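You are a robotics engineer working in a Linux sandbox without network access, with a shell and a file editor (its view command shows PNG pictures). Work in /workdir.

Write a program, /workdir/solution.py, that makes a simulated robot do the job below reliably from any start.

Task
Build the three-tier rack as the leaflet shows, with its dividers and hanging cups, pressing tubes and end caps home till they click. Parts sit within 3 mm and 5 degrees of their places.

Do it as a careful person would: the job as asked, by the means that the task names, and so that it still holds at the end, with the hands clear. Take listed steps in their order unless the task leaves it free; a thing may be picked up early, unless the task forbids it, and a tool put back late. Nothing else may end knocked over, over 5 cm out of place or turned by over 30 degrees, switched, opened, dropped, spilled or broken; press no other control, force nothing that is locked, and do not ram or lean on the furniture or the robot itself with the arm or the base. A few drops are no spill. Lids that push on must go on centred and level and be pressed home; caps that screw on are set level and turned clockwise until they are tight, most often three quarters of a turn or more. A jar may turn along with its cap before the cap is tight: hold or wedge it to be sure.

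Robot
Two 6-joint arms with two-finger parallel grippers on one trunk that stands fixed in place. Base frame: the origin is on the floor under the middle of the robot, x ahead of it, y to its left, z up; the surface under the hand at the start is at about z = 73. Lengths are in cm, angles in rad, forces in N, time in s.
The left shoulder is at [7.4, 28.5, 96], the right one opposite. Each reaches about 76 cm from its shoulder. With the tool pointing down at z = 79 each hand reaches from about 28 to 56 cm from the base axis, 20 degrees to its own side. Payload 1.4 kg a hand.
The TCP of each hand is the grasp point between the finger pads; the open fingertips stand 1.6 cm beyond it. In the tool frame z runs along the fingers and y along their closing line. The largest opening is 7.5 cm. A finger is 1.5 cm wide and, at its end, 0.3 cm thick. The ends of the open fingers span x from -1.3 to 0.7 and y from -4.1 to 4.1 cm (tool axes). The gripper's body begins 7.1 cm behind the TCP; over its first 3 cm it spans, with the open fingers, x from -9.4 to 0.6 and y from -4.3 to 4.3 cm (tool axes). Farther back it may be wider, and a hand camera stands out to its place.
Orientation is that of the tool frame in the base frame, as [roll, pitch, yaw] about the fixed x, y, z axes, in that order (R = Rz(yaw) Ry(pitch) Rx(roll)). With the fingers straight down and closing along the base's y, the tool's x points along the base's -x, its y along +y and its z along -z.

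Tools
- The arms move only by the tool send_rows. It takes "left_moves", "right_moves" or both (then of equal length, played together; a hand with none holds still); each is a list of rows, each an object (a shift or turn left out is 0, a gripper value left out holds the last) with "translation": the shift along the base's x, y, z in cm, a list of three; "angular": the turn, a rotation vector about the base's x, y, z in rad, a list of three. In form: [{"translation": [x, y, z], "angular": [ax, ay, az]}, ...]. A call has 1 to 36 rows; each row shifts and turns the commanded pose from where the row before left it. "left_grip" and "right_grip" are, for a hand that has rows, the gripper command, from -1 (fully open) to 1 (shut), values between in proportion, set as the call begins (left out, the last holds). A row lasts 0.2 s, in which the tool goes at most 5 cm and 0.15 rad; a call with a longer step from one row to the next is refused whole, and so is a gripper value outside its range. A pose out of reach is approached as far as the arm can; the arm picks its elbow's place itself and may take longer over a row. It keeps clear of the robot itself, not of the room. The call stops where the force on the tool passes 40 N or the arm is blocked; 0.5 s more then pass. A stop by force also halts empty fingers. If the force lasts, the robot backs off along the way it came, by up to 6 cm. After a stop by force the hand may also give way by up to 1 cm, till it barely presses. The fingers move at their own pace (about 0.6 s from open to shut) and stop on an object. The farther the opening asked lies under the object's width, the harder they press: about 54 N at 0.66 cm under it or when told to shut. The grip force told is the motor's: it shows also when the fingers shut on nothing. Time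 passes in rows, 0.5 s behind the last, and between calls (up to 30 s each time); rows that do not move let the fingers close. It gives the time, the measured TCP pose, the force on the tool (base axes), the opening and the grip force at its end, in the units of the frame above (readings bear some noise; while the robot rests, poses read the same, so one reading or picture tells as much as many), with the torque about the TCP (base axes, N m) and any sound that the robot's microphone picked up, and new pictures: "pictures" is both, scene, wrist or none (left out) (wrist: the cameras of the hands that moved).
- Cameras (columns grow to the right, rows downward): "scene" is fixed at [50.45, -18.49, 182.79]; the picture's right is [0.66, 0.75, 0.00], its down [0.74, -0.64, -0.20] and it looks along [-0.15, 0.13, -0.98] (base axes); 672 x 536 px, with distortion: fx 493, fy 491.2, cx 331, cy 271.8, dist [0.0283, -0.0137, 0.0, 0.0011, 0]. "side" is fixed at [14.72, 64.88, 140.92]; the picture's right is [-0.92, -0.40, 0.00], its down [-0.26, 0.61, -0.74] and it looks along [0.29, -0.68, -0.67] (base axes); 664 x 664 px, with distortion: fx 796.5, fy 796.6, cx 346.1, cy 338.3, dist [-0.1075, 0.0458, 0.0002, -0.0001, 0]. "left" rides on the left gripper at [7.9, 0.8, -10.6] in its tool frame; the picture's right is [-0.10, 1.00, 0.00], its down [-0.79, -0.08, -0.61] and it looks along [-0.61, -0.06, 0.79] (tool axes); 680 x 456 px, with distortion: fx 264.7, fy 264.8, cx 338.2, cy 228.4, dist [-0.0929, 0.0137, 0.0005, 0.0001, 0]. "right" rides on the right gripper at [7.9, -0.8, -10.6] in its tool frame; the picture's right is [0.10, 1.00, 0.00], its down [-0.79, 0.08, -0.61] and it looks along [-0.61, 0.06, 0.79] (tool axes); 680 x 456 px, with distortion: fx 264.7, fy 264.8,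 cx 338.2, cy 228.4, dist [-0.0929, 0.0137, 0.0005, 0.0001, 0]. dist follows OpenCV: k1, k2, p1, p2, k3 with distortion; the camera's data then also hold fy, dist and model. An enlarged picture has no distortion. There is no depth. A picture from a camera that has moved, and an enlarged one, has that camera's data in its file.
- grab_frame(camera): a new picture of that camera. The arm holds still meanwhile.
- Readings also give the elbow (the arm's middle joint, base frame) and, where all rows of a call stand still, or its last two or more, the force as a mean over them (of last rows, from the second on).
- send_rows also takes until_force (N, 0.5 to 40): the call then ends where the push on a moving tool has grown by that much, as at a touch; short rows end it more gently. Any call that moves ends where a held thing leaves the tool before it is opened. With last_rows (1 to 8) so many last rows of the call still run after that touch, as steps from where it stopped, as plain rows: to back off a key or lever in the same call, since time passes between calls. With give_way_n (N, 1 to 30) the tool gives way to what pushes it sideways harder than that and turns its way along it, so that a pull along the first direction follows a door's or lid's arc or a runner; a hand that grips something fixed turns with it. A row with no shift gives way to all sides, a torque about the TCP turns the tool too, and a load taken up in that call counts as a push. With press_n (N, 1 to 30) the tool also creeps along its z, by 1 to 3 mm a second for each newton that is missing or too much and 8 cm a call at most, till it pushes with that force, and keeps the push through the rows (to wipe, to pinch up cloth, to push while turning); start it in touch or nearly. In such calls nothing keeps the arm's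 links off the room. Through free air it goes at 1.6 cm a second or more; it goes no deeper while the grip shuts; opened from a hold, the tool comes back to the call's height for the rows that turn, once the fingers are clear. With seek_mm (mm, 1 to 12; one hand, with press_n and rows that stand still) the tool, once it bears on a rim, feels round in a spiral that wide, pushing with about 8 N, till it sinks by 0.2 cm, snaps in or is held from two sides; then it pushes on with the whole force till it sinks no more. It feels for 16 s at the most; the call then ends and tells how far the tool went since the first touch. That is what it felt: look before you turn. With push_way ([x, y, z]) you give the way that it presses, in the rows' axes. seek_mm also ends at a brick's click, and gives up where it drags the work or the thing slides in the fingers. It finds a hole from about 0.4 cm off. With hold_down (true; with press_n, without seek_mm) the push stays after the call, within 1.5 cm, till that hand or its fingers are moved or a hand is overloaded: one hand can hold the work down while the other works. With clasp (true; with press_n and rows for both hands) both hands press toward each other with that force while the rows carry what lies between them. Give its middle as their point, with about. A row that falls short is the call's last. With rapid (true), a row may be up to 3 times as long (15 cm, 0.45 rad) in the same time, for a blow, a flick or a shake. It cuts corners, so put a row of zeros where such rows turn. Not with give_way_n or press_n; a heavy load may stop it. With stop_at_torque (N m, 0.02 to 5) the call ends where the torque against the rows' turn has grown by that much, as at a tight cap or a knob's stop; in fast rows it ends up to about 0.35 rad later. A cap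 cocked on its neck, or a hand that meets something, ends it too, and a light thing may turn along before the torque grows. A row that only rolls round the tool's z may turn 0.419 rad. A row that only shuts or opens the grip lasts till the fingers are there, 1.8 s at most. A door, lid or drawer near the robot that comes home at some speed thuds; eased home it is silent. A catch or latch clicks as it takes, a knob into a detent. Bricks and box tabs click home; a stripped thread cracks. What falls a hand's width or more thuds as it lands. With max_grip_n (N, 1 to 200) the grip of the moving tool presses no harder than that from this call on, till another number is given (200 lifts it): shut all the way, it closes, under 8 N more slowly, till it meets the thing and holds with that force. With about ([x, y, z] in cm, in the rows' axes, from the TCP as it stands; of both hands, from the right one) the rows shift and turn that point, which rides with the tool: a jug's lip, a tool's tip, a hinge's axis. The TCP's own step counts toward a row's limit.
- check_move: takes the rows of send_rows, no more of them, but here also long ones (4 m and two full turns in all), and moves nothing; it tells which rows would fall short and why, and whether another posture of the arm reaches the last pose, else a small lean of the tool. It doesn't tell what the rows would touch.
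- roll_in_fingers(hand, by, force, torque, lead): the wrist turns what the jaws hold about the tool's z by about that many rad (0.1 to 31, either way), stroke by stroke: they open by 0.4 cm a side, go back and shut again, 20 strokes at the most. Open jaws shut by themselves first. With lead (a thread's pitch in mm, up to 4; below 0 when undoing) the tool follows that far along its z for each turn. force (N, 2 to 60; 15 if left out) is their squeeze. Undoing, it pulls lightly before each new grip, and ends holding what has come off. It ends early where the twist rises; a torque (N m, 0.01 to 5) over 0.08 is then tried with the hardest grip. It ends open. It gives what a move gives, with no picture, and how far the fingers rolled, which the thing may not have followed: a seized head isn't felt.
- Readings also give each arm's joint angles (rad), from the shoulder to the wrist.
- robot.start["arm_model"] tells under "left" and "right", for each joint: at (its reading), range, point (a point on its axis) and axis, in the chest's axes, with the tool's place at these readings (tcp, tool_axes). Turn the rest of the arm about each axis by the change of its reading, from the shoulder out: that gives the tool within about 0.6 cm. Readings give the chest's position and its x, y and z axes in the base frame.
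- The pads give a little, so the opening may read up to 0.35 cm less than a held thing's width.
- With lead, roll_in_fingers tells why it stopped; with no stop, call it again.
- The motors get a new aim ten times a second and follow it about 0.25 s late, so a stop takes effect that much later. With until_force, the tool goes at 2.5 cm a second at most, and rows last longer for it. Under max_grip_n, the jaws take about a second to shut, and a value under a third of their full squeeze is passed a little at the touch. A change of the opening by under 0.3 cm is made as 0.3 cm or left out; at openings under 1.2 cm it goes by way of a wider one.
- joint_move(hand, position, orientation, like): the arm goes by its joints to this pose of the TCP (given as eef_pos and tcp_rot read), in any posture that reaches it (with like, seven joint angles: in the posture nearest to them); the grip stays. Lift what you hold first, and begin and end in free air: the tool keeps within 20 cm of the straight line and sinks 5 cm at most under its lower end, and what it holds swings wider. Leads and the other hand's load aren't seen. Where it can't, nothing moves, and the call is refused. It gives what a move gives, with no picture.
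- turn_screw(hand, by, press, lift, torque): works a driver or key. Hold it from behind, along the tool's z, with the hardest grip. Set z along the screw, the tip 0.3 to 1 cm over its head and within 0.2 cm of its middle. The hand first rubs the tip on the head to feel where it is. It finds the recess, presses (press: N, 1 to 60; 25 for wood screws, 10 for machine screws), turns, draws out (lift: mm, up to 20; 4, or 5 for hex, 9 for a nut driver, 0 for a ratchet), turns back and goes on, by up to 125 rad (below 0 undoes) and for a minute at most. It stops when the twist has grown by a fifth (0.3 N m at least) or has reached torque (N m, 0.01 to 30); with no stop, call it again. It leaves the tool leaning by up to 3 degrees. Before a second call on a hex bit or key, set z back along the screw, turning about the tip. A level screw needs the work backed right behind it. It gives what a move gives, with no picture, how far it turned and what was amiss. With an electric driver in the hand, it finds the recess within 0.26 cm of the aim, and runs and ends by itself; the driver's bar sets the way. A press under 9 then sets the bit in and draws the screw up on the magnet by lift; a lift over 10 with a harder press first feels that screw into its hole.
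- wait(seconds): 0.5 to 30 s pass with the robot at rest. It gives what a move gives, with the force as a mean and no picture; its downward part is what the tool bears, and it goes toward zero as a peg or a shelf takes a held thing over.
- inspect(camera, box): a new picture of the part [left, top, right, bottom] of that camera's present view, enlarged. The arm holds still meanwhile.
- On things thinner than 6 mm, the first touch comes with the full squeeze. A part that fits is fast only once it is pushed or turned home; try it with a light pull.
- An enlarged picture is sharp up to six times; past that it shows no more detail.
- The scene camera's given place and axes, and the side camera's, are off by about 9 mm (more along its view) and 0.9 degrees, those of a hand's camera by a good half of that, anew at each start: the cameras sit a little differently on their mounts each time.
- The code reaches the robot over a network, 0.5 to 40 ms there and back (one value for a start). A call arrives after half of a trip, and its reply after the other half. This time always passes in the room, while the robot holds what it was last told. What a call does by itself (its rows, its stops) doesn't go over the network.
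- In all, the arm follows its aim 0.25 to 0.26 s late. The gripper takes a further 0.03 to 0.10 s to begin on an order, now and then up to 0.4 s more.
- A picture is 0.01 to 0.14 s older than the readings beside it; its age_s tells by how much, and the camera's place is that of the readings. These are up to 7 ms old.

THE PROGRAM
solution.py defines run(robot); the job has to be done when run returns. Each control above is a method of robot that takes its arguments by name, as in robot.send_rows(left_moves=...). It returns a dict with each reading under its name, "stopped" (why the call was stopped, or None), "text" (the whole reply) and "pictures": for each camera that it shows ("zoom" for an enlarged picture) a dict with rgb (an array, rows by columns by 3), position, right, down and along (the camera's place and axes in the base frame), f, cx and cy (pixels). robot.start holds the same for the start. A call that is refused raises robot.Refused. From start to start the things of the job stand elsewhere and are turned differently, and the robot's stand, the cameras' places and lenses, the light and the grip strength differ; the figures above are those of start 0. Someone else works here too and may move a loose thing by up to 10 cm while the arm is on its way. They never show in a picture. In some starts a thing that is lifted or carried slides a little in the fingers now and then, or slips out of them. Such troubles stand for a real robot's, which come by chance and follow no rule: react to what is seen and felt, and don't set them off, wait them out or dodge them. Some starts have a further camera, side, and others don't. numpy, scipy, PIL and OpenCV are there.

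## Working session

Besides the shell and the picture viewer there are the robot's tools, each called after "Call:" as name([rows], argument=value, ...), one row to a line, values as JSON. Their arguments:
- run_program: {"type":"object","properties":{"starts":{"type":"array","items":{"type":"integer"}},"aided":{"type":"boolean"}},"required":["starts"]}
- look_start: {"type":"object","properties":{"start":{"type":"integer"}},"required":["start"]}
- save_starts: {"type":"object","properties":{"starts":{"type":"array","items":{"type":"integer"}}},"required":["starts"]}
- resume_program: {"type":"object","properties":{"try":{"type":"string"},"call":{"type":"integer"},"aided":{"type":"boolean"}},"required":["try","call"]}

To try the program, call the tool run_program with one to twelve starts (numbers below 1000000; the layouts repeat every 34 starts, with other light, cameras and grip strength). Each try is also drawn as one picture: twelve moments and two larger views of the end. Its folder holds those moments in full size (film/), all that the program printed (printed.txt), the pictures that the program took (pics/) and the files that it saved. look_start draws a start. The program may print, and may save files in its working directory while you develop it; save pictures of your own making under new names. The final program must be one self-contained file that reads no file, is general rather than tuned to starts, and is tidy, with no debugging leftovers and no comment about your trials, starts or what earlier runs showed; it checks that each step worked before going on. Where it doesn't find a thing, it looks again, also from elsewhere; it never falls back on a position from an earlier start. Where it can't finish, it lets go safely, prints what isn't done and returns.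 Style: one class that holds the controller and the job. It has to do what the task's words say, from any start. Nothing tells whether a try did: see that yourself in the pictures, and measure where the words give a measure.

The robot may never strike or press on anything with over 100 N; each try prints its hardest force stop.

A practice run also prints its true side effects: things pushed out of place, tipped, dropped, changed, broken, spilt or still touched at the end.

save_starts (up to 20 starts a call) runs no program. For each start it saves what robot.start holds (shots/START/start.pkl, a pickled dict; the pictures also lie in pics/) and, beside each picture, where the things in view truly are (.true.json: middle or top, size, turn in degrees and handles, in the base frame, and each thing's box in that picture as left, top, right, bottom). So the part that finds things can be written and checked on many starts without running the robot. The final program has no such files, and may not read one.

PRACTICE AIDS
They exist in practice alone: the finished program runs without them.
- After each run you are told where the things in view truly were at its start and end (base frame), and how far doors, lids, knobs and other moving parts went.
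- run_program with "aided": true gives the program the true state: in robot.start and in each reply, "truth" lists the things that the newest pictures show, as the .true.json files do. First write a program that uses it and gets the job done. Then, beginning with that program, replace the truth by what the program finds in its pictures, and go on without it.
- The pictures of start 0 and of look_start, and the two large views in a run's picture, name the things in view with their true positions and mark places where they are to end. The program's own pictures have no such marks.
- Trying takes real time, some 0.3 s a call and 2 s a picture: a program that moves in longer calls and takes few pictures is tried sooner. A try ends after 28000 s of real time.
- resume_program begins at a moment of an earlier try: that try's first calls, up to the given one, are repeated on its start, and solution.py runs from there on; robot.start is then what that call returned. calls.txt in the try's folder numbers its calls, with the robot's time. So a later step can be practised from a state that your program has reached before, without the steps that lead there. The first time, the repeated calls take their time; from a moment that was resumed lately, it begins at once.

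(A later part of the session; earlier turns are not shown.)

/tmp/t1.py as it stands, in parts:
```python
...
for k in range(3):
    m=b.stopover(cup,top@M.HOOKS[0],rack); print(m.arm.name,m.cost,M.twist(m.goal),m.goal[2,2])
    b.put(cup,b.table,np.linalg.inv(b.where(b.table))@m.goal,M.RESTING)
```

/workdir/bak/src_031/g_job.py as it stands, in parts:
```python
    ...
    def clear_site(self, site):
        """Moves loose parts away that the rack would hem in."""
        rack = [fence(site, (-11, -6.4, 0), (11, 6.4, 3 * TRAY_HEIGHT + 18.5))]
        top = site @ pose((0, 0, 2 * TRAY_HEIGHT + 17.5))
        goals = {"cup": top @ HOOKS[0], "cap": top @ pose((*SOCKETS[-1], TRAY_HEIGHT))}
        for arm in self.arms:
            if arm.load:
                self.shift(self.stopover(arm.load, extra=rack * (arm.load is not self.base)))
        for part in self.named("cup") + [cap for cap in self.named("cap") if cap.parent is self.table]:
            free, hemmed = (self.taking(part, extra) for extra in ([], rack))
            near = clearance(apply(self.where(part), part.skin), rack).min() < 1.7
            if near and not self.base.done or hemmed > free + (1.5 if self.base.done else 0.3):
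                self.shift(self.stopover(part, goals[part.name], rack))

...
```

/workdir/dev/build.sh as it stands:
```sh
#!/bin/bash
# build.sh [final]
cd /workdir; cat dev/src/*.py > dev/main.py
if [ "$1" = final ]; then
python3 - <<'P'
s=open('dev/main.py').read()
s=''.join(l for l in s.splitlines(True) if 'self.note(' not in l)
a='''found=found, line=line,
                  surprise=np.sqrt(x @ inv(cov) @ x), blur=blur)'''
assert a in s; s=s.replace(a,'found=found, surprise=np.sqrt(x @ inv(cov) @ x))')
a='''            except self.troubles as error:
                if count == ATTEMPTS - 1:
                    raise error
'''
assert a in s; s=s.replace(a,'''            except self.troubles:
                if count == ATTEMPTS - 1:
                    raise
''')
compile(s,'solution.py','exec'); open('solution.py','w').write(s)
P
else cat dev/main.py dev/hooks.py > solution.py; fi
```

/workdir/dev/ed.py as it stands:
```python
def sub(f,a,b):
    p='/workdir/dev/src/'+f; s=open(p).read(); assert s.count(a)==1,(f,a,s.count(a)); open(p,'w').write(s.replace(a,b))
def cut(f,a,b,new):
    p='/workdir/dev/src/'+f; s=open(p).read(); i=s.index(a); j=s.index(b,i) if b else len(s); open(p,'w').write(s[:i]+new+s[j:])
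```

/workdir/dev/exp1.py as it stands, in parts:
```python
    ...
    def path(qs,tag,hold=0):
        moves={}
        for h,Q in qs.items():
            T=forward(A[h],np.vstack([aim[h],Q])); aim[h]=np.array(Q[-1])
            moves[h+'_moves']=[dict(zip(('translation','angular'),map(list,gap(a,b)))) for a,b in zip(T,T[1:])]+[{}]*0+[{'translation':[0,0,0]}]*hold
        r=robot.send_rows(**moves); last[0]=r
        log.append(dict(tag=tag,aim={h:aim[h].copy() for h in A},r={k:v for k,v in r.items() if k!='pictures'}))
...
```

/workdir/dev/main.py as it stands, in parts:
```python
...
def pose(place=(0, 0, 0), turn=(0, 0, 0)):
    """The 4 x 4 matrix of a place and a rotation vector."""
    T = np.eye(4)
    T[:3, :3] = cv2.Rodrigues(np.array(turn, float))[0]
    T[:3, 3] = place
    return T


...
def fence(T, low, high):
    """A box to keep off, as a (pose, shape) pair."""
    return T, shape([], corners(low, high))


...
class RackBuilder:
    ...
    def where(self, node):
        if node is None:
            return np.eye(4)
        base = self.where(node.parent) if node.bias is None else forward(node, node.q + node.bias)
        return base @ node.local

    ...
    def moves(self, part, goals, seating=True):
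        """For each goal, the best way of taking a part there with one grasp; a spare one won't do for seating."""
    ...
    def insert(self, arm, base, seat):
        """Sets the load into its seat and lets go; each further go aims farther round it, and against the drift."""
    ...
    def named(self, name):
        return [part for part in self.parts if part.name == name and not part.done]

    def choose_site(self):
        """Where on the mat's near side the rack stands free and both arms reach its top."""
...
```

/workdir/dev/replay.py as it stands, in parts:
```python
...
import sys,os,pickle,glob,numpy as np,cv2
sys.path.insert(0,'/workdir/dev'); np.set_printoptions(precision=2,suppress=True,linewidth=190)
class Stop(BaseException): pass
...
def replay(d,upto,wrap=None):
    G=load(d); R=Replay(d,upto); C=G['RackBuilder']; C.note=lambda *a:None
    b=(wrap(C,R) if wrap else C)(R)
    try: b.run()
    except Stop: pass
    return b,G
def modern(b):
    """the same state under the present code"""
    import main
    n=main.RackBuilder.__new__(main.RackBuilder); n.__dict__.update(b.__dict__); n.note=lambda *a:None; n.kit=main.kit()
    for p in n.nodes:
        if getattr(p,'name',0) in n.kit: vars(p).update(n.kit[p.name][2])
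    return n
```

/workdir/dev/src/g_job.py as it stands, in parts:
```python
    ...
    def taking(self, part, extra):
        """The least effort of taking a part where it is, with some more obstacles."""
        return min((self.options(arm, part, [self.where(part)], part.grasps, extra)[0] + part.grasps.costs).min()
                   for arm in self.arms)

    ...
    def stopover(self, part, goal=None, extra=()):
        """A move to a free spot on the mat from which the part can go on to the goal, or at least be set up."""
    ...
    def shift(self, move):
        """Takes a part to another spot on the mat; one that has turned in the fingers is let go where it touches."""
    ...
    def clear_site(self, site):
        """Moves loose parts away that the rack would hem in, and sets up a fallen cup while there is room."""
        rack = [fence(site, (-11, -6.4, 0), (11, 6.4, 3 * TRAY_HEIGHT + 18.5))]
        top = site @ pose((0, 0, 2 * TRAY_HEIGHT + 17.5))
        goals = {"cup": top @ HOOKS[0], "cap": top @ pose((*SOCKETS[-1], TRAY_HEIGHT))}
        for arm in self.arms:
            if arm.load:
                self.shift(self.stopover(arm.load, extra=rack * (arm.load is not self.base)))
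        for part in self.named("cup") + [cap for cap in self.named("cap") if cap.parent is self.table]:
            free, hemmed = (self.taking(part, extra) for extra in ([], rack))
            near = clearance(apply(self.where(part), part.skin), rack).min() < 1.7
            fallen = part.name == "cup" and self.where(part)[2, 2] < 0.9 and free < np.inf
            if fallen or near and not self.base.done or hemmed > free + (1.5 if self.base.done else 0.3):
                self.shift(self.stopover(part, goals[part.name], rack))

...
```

```bash
cd /workdir && cat dev/src/d_parts.py; cat > /tmp/t2.py <<'E'
import sys; sys.path.insert(0,'/workdir/dev')
from replay import *
import main as M
b,G=replay('/workdir/runs/033_start220',94)
b=modern(b); b.hints={}
for p in b.parts: print(p.name, np.round(b.where(p)[:3,3],1), p.parent.name)
cups=b.named('cup'); cup=[c for c in cups if b.where(c)[2,2]<.9][0]
site=b.choose_site(); rack=[M.fence(site,(-11,-6.4,0),(11,6.4,3*M.TRAY_HEIGHT+18.5))]; top=site@M.pose((0,0,2*M.TRAY_HEIGHT+17.5))
print(site[:3,3])
for rest in cup.rests:
    spots,costs=b.spots(cup,rest,rack)
    mv=b.moves(cup,spots,False)
    c=np.array([m.cost for m in mv])
    print(len(spots), np.isfinite(c).sum(), np.round(np.percentile(spots[:,0,3],[0,10,50,90,100]),1), np.round(np.percentile(spots[:,1,3],[0,10,50,90,100]),1))
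E
timeout 500 python3 /tmp/t2.py
```

```text
# ---------------------------------------------------------------- the kit

HOOKS = [pose((x, 7.2, TRAY_HEIGHT - 4.62), np.pi * UP) for x in (-4, 4)]
ON_SIDE = [(0, 90, 0)]


def grasps(places, yaws, tilts, width, deep=0.3, cost=0.0, turn=(0, 0, 0), play=2.0):
    """(tool pose, width, opening, cost) for each place, which lies deep beyond the TCP."""
    return [(pose(place, np.multiply(turn, DEG)) @ downward(yaw * DEG, tilt * DEG) @ pose((0, 0, -deep)),
             width, width + play, cost + ((tilt - 15) / 60) ** 2)
            for place, yaw, tilt in product(places, yaws, tilts)]


def resting(body, *turns):
    """The poses in which a body lies on the mat's origin, one for each rotation vector in degrees."""
    poses = [pose(turn=np.multiply(turn, DEG)) for turn in turns]
    return np.array([shifted(T, -np.r_[apply(T, body.centre)[:2], apply(T, body.points)[:, 2].min()]) for T in poses])


def kind(body, turns, holds, way, force, rests=((0, 0, 0),), ribs=(), tight=2, spare=()):
    """A kind of part.

    turns are the poses in which it looks the same, and holds its grasps; the
    spare ones only serve to move it about. It goes into its seat through the
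    poses of way, and clicks at less than force if that is not zero. On that
    way it needs a fine aim along its first tight axes. By itself it lies on
    the mat as the first of rests has it, and after a fall as any of them.
    """
    points, opening = hand_skin(1)
    own = [(np.eye(4), body), *ribs]
    holds = [(*hold, bar) for group, bar in ((holds, 0), (spare, np.inf)) for hold in group
             if clearance(apply(hold[0], points + opening * (hold[1] + 1.2)), own).min() > 0.3]
    fields = zip(("tools", "widths", "openings", "costs", "bars"), map(np.array, zip(*holds)))
    return dict(shape=body, skin=skin(body.points, 1.0), turns=np.array(turns), way=way, force=force,
                rests=resting(body, *rests), tight=tight, grasps=Record(**dict(fields)))


def spins(count):
    return [pose(turn=UP * 2 * np.pi * k / count) for k in range(count)]


def raised(*heights):
    return [pose(height * UP) for height in heights]


def tray_kind(ribs, between):
    """It is taken by an end wall, or by a long wall between the dividers' ribs."""
    tilts = range(-20, 51, 10)
    holds = grasps([(7.875, 0, 2.7)], (90, -90), tilts, 0.25)
    for x, (sign, yaw) in product(between, ((1, 0), (-1, 180))):
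        holds += grasps([(sign * x, 5.375, 2.7)], [yaw], tilts, 0.25, cost=abs(x) / 10)
    ribs = [fence(pose((x, 5, 0)), (-0.55, -1, 0), (0.55, 0.3, 3.4)) for x in ribs]
    return kind(tray_shape(), spins(2), holds, raised(1.9, 0.2), 0, ribs=ribs)


def tube_kind(length):
    holds = grasps([(0, 0, length - 2)], [0], range(-60, 91, 10), 1.6)
    holds += grasps([(0, 0, length - 2), (0, 0, length / 2)], [0], range(-90, 91, 10), 1.6, 1.05, 1.0)
    return kind(tube_shape(length), spins(24), holds, raised(2.1, 0.6), 22, ON_SIDE)


def cap_kind():
    """It is taken by its head; lying in a tight spot, also with little play, by its two ends or near its peg."""
    holds, spare = [], []
    for tilt in range(-50, 91, 10):
        low = 0.6 * np.cos(tilt * DEG) + 0.6 * abs(np.sin(tilt * DEG))
        holds += grasps([(0, 0, 0.3 + low)], [0], [tilt], 2.1, 1.0)
        holds += grasps([(0, 0, 0.3 + low)], [0], [tilt], 2.1, 1.15, 1.5, play=0.9) if tilt > 20 else []
    for play, cost in (2, 1), (0.9, 2):
        spare += grasps([(0, 0, 0.3)], (0, 180), [0], 3.0, 1.15, cost, (90, 0, 0), play)
        spare += grasps([(0, 0, 0.1)], [0], (-100, -90, -75, 75, 90, 100), 2.1, 1.15, cost + 1, play=play)
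    return kind(cap_shape(), spins(24), holds, raised(1.8, 0.4), 22, ON_SIDE, spare=spare)


def divider_kind():
    """It has little play, so one corner goes in first and feels for the wall."""
    holds = grasps([(0, 0, 3)], [90], range(-30, 61, 10), 0.4)
    holds += grasps([(0, -2.5, 3)], [90], range(20, 61, 10), 0.4, cost=0.5)
    way = [pose((0, -y, z), (tilt * DEG, 0, 0)) @ pose((0, 5.15, 0)) for y, z, tilt in
           ((5.0, 3.8, 8), (5.0, 2.0, 8), (5.5, 2.0, 8), (5.5, 1.9, 0), (5.25, 0.2, 0))]
    return kind(slab_shape(0.2, 5.15, 4, 0.03), spins(2), holds, way, 0, ON_SIDE, tight=1)


def cup_kind():
    """It is taken across its body or by a wall; after a fall, aslant so that the hand can turn it up."""
    tilts, spare = range(-30, 61, 10), grasps([(0, -1.575, 4.2)], (0, 180), (46, 54), 0.25, cost=1.5)
    slants = (36, 4.2, 1.5), (44, 4.2, 1.5), (53, 4.2, 1.5), (75, 1.6, 3), (100, 1.6, 3), (128, 0.7, 2), (140, 0.7, 2)
    for side, sign, (tilt, z, cost) in product((1, -1), (1, -1), slants):
        spare += grasps([(0, 1.05 * side, z)], [-90 * side * sign], [sign * tilt], 5.0, cost=cost)
        spare += grasps([(2 * side, 0, min(z, 2.4))], [90 + 90 * side * sign], [sign * tilt], 3.38, cost=cost)
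    holds = grasps([(0, -0.3, 3.5)], (90, -90), tilts, 5.0)
    for sign in (1, -1):
        holds += grasps([(-0.6 * sign, -1.575, 4.0)], [90 - 90 * sign], tilts, 0.25, cost=0.5)
        holds += grasps([(x, -0.35 * sign, 4.0) for x in (2.385, -2.385)], [90 * sign], tilts, 0.25, 0.9, 1.0)
    way = [pose(place) for place in ((0, -1.2, 2.3), (0, 0.25, 2.3), (0, 0.25, 0.7), (0, -0.05, 0.2))]
    rests = (0, 0, 0), (90, 0, 0), (0, 90, 0), (0, -90, 0), (-76.6, 0, 0), (174.5, 0, 0)
    return kind(cup_shape(), spins(1), holds, way, 0, rests, tight=1, spare=spare)


def holder_kind(a, height, floor, turn, carries):
    """Its edges leave out what its four parts may hide."""
    body, places = slab_shape(a, 9.2, height), np.array([-6.9, -2.3, 2.3, 6.9])
    body.edges = body.edges[abs(body.edges[:, 1, None] - places).min(1) > 1]
    return dict(shape=body, turns=spins(2), rests=resting(body, (0, 0, 0)), carries=carries,
                slots=np.array([pose((0, y, floor), turn * UP) for y in places]))


def kit():
    """Each kind of part with its number and its tint, in the order in which to look for them."""
    upper = tray_kind([0], (2.8, -3.6))
    return {"green tray": (1, "green", upper), "pink tray": (1, "pink", upper),
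            "cream tray": (1, PALE, tray_kind((-2.7, 2.7), [-0.5])), "cup": (2, "purple", cup_kind()),
            "holder": (3, "wood", holder_kind(2.2, 1.8, 1.8, 0, ["white tube", "blue tube", "cap"])),
            "divider holder": (1, "wood yellow", holder_kind(2.5, 1.6, 0.6, np.pi / 2, ["divider"])),
            "divider": (4, "yellow", divider_kind()), "blue tube": (4, "blue", tube_kind(7.5)),
            "white tube": (4, PALE, tube_kind(10)), "cap": (4, PALE, cap_kind())}
green tray [38.2 29.  73.4] mat
pink tray [ 38.1 -29.2  73.4] mat
cream tray [54.4  9.9 73.4] mat
cup [ 54.6 -14.6  73.4] mat
holder [ 52.1 -29.2  73.4] mat
cap [ 52.1 -36.1  75.2] holder
cap [ 52.1 -31.5  75.2] holder
cap [ 52.1 -26.9  75.2] holder
cap [ 52.1 -22.3  75.2] holder
holder [62.7 28.9 73.4] mat
white tube [62.7 22.  75.2] holder
white tube [62.7 26.6 75.2] holder
white tube [62.7 31.2 75.2] holder
white tube [62.7 35.8 75.2] holder
holder [ 62.6 -29.2  73.4] mat
blue tube [ 62.6 -36.1  75.2] holder
blue tube [ 62.6 -31.5  75.2] holder
blue tube [ 62.6 -26.9  75.2] holder
blue tube [ 62.6 -22.3  75.2] holder
divider holder [52.2 28.9 73.4] mat
divider [52.2 22.  74. ] divider holder
divider [52.2 26.6 74. ] divider holder
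divider [52.2 31.2 74. ] divider holder
divider [52.2 35.8 74. ] divider holder
cup [48.7 -9.  75.1] mat
[37.99 -1.19 73.37]
60 0 [49.8 51.1 55.4 60.5 62.5] [-9.5 -6.9 -4.  -1.6 -1.3]
57 26 [48.2 51.1 56.  62.  64.3] [-10.   -7.4  -4.3  -0.7   0.6]
67 0 [47.7 49.8 57.4 61.3 64.7] [-16.4  -9.   -4.8  -0.5   1.2]
63 0 [47.7 49.6 54.3 62.7 64.5] [-15.   -8.7  -4.8  -0.9   0.6]
51 0 [49.  50.9 56.7 61.5 65. ] [-9.2 -8.2 -4.8 -1.4 -0.1]
66 0 [49.7 50.9 57.1 61.8 63.5] [-10.1  -7.3  -5.   -1.8  -1.1]
```

```bash
cd /workdir && python3 - <<'E'
import sys; sys.path.insert(0,'dev')
from ed import *
sub('g_job.py','''        for part in self.named("cup") + [cap for cap in self.named("cap") if cap.parent is self.table]:
''','''        for cup in self.named("cup") * 2:
            if self.where(cup)[2, 2] < 0.9 and self.taking(cup, []) < np.inf:
                self.shift(self.stopover(cup, goals["cup"]))
        for part in self.named("cup") + [cap for cap in self.named("cap") if cap.parent is self.table]:
''')
sub('g_job.py','''            fallen = part.name == "cup" and self.where(part)[2, 2] < 0.9 and free < np.inf
            if fallen or near and''','''            if near and''')
E
dev/build.sh; sed -i 's/top@M.HOOKS\[0\],rack)/top@M.HOOKS[0])/' /tmp/t1.py; timeout 500 python3 /tmp/t1.py 2>&1 | tail -30; cat dev/src/f_find.py
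```

```text
right 3.4222589267811063 [43.93 -7.83 75.06  0.78 -1.71 -1.71] 1.910276818842121e-17
right 2.4360685277522673 [41.19 -3.33 73.37 -0.    0.   -2.84] 1.0
right 0.1988194147730426 [39.44 -4.73 73.37 -0.   -0.   -2.3 ] 1.0

    # ------------------------------------------------------------ finding things

    def from_above(self, view, image, points):
        """An image's values at points of the base frame, and zero where they are out of view."""
        X = apply(inv(self.where(view.eye)), points)
        u = project(view, X)
        return sample(image, u) * ((u > 0) & (u < view.size) & (abs(X[..., :2]) < 1.5 * X[..., 2:])).all(-1)

    def find_mat(self):
        """Finds the grey mat on the wood within reach; fences off the leaflet behind it and the basket beside it."""
        view = self.picture(self.scene)
        wood = np.clip(tints(view) @ np.float32((2, -2, 0)), 0, 1)
        points = raster(45, 75, TABLE, 0.5) + (45, 0, 0)
        score, yaw = patches(-self.from_above(view, wood, points), 4 * np.array(MAT), np.arange(-14, 15, 2) * DEG, 4)
        score -= (norm(points - (40, 0, TABLE), axis=-1) / 80) ** 4
        best = np.unravel_index(score.argmax(), score.shape)
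        self.put(self.table, None, pose(points[best], yaw[best] * UP), (20, 20, 0.2, 0, 0, 0.3))
        self.update(self.relative(self.table, self.scene)[1], np.diag((10, 10, 0, 0, 0, 1e4)), np.zeros(6), 0)
        self.fences = [fence(pose((MAT[0] + 0.5, 0, 0), (0, 30 * DEG, 0)), (0, -70, 0), (20, 70, 31)),
                       fence(np.eye(4), (-16, MAT[1] + 4, 0), (34, 90, 10))]

    def stretch_mat(self):
        """Takes the mat to lie under all holders, as they may hide its far edge."""
        ends = [apply(holder.local, holder.shape.box)[:, 0].max() + 1.5 for holder in self.named("holder")]
        step = pose((max(ends + [MAT[0]]) - MAT[0], 0, 0))
        self.table.local = self.table.local @ step
        for part in self.parts:
            if part.parent is self.table:
                part.local = inv(step) @ part.local

    def overview(self, eye):
        """A whole picture, with the mat's grey in it and the pixels that known things take up."""
        view = self.picture(eye)
        view.taken = cv2.dilate(silhouette(view, self.blockers(eye)).astype(np.uint8), None) > 0
        points = apply(self.where(self.table), raster(*MAT, step=1))
        free = self.from_above(view, np.float32(~view.taken), points) > 0.5
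        if free.sum() > 100:
            seen = sample(tints(view), project(view, apply(inv(self.where(eye)), points)))[free]
            eye.grey = np.median(seen[norm(seen[:, :2], axis=1) <= np.median(norm(seen[:, :2], axis=1))], 0)
        return view

    def sightings(self, view, part, rest):
        """The likeliest places for a part, from patches of its colour that nothing known explains."""
        taken = view.taken | silhouette(view, self.blockers(view.eye))
        box = apply(rest, part.shape.box)
        wooden = "wood" in part.tint
        points = raster(*np.add(MAT, (3, -1.5) if wooden else (1.5, 8)), box[:, 2].mean())
        points = apply(self.where(self.table), points + (4.5 if wooden else -1.5, 0, 0))
        seen = self.from_above(view, likeness(view, part.tint) * ~taken, points)
        sides = np.ptp(box, axis=0)[:2] / 0.4
        score = patches(seen, sides, np.arange(0, 180, 10) * DEG, 4)[0]
        peaks = (score > 0.12) & (score == cv2.dilate(score, np.ones((int(2 * sides.min()),) * 2)))
        return points[peaks][np.argsort(-score[peaks])[:6]]

    def cover(self, view, part, T):
        """How many more pixels of its colour than of others a part covers at pose T, and out of how many."""
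        odds = likeness(view, part.tint)[silhouette(view, [(T, part.shape.solids)])]
        return (2 * odds - 1).sum(), max(len(odds), 1)

    def guesses(self, view, part, rest, spot, radius):
        """The poses near a spot, each turned another way, at which a resting part meets the most edges."""
        back, scored = inv(self.where(view.eye)), []
        offsets = radius * raster(0.4, 0.4, step=0.05).reshape(-1, 3)
        shrink = int(np.clip(0.035 * radius * view.f[0] / apply(back, spot)[2], 2, 8))
        for yaw in np.arange(-90, 90 if len(part.turns) == 2 else 270, 10) * DEG:
            T = self.where(self.table) @ pose(turn=yaw * UP) @ rest
            T = shifted(T, (spot - apply(T, part.shape.centre)) * (1, 1, 0))
            line = outline(view, back @ T, part.shape.edges, T[2, :3], [(back @ T, part.shape.solids)])
            if len(line.points) > 25:
                pick = slice(None, None, len(line.points) // 150 + 1)
                points = apply(back, apply(T, line.points[pick]) + offsets[:, None])
                scores = edge_score(view, shrink, points, line, pick)
                scored.append((scores.max(), yaw, shifted(T, offsets[scores.argmax()])))
        best = {}
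        for _, yaw, T in sorted(scored, key=lambda guess: -guess[0]):
            if all(np.cos(yaw - other) < 0.95 for other in best):
                best[yaw] = T
        return list(best.values())[:4]

    def locate(self, part, root, rests, eye, spot):
        """Looks for a part near a spot, turned any way; root is what stands on the mat and carries it."""
        radius = norm(np.ptp(part.shape.box, axis=0)) / 2
        view = self.picture(eye, spot + corners([-radius - 1.5] * 2 + [-2], [radius + 1.5] * 2 + [2]))
        if view is None:
            return False
        mat, last, carry = self.where(self.table), root.local, self.relative(root, part)[0]
        fits, facing = [], pose(turn=np.arctan2(*last[1::-1, 0]) * UP)
        for T in [T for rest in facing @ rests for T in self.guesses(view, part, rest, spot, radius)]:
            self.put(root, self.table, inv(mat) @ T @ carry, GUESSED)
            fit = self.fit(view, part)
            fits += [(fit, root.local, *self.cover(view, part, fit.T))] if fit else []
        if not fits:
            root.local = last
            return False
        most = max(area for *_, area in fits)
        fit, local, surplus, area = max(fits, key=lambda entry: entry[0].quality + entry[2] / most)
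        self.note("locate", part.name, spot, fit.quality, float(surplus / area), np.array([f[0].quality + f[2] / most for f in fits]))
        middle = apply(mat @ local @ inv(carry), part.shape.centre[None])
        room, = clearance(middle, [(self.where(other), other.shape) for other in self.parts])
        self.put(root, self.table, local, GUESSED)
        if self.may_lean(root) and surplus > 0:
            fit = self.widen(view, part, fit, root, LEANING, 0.15)
        whole = outline(view, fit.T, part.shape.edges, UP, [(fit.T, part.shape.solids)])
        least = (0.68 if part.name.endswith(("tube", "cap")) else 0.5) - 0.05 * self.variety
        if min(fit.quality, fit.quality + surplus / area / 2 - 0.1, fit.found.sum() * 2 / len(whole.points)) < least \
                or room < 0.1:
            root.local = last
            return False
        self.update(fit.H, fit.info, fit.pull, fit.floor)
        return True

    def unpack(self, holder, eye):
        """Finds which kind of part a holder carries, and in which of its places; tells whether it has any."""
        slots = np.array([slot for slot in holder.slots if not self.occupant(holder, slot)])
        wanted = {name: [part for part in self.missing if part.name == name] for name in holder.carries}
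        if len(slots) == 0 or not any(wanted.values()):
            return False
        view = self.picture(eye, apply(self.where(holder), corners((-6, -10, 0), (6, 10, 13))))
        scores = {name: np.zeros(len(slots)) for name in wanted}
        for (name, parts), (k, slot) in product(wanted.items(), enumerate(slots)):
            if parts and view:
                self.put(parts[0], holder, slot, IN_HOLDER)
                fit = self.fit(view, parts[0])
                scores[name][k] = fit.quality + np.divide(*self.cover(view, parts[0], fit.T)) / 2 if fit else 0
        self.note("unpack", scores)
        name = max(scores, key=lambda name: np.clip(scores[name] - 0.6, 0, None).sum())
        for part, slot in zip(wanted[name], slots[scores[name] > 0.6]):
            self.put(part, holder, slot, IN_HOLDER)
            self.found(part, eye)
            holder.carries = [name]
        return len(self.family(holder)) > 1

    def occupant(self, base, seat):
        """The part that is known to be in a seat of the base, if any."""
        parts = [part for part in self.parts if part.parent is base and norm(gap(seat, part.local)[0]) < 1]
        return parts[0] if parts else None

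    def family(self, root):
        """A part and all that it carries."""
        return [root] + [member for part in self.parts if part.parent is root for member in self.family(part)]

    def root(self, part):
        """What stands on the mat and carries a part."""
        return part if part.parent is self.table else self.root(part.parent)

    def found(self, part, eye):
        part.finder = eye
        self.missing.remove(part)
        self.parts += [part] + part.cargo

    def lose(self, part):
        """Counts a part as missing, along with what it carries."""
        self.attach(part, self.table)
        part.cargo = self.family(part)[1:]
        self.parts = [other for other in self.parts if other not in [part] + part.cargo]
        self.missing.append(part)

    def in_sight(self, eye, part):
        """Whether most of a part should show to a camera."""
        X = apply(self.relative(part, eye)[0], part.skin)
        return (framed(eye.view, X) & ~hidden(X, self.blockers(eye, part))).mean() > 0.7

    def review(self, *eyes):
        """Counts loose parts as missing that should show and do not; tells whether there were any.

        Something unknown may stand before the scene camera, so it only misses what it has found itself.
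        """
        count = len(self.missing)
        for part in [p for p in self.parts if p.parent is self.table and not p.done and "holder" not in p.name]:
            seeing = [eye for eye in eyes if self.in_sight(eye, part)]
            judges = [eye for eye in seeing if eye is not self.scene or eye is part.finder]
            if judges and not any(self.look(eye, part)[0] for eye in seeing):
                self.note("GONE", part.name, [eye.name for eye in seeing])
                self.lose(part)
        return len(self.missing) > count

    def search(self, eye):
        """Looks for all missing parts with one camera; a stack of trays shows by its top one.

        A hand's camera also tries the places that looked likely from above.
        """
        view = self.overview(eye)
        for holder in self.named("holder") + self.named("divider holder"):
            if any(part.name in holder.carries for part in self.missing) and self.look(eye, holder)[0]:
                self.unpack(holder, eye)
        for name in self.kit:
            if any(name in holder.carries for holder in self.missing if "holder" in holder.name):
                continue
            for root in [part for part in self.missing if part.name == name]:
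                part = ([root] + [other for other in root.cargo if other.name.endswith("tray")])[-1]
                rests = root.rests[:None if self.may_lean(root) else 1] @ self.relative(part, root)[0]
                spots = list(self.sightings(view, part, rests[0]))
                if eye is self.scene:
                    self.hints[name] = spots[:3]
                else:
                    back = inv(self.where(eye))
                    spots = [spot for spot in self.hints[name] if framed(view, apply(back, spot))] + spots
                for spot in spots:
                    if self.locate(part, root, rests, eye, spot):
                        self.found(root, eye)
                        if root.cargo or not name.endswith("holder") or self.unpack(root, eye):
                            break
                        self.lose(root)
                else:
                    break

    def search_everywhere(self):
        """Looks for the missing parts from above, and then with the hands' cameras."""
        if self.missing:
            for arm in self.arms:
                self.park(arm)
            self.search(self.scene)
        for y, x in product((-32, -12, 32, 12), (6, -6)):
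            arm = self.arms[y < 0]
            if self.missing and arm.load is None:
                self.grip(arm, OPEN)
                if self.watch(arm, apply(self.where(self.table), raster(9, 11, 1, 3).reshape(-1, 3) + (x, y, 0))):
                    self.search(arm.eye)

    def survey(self):
        """Finds the mat and the parts, and how each hand's camera sits, from views of the trays."""
        seen = [self.see_fingers(arm) for arm in self.arms]
        for arm in self.arms[::-1]:
            self.park(arm)
        if not self.parts:
            self.find_mat()
        self.search(self.scene)
        self.stretch_mat()
        for arm, known in zip(self.arms, seen):
            trays = [part for part in self.parts if part.name.endswith("tray")]
            for tray in sorted(trays, key=lambda tray: -arm.side * self.where(tray)[1, 3])[:2]:
                self.watch(arm, apply(self.where(tray), tray.skin[::20]))
                known = known or self.see_fingers(arm)
                self.look(arm.eye, tray, margin=4)
            self.park(arm)
        self.review(self.scene)
        self.search_everywhere()
        self.stretch_mat()

    def count_parts(self):
        """Makes sure that all is found; only a cap is small enough to be left for later."""
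        for part in self.missing:
            if part.name != "cap" or self.variety < 0.5:
                raise RuntimeError(f"no {part.name} is to be found")
```

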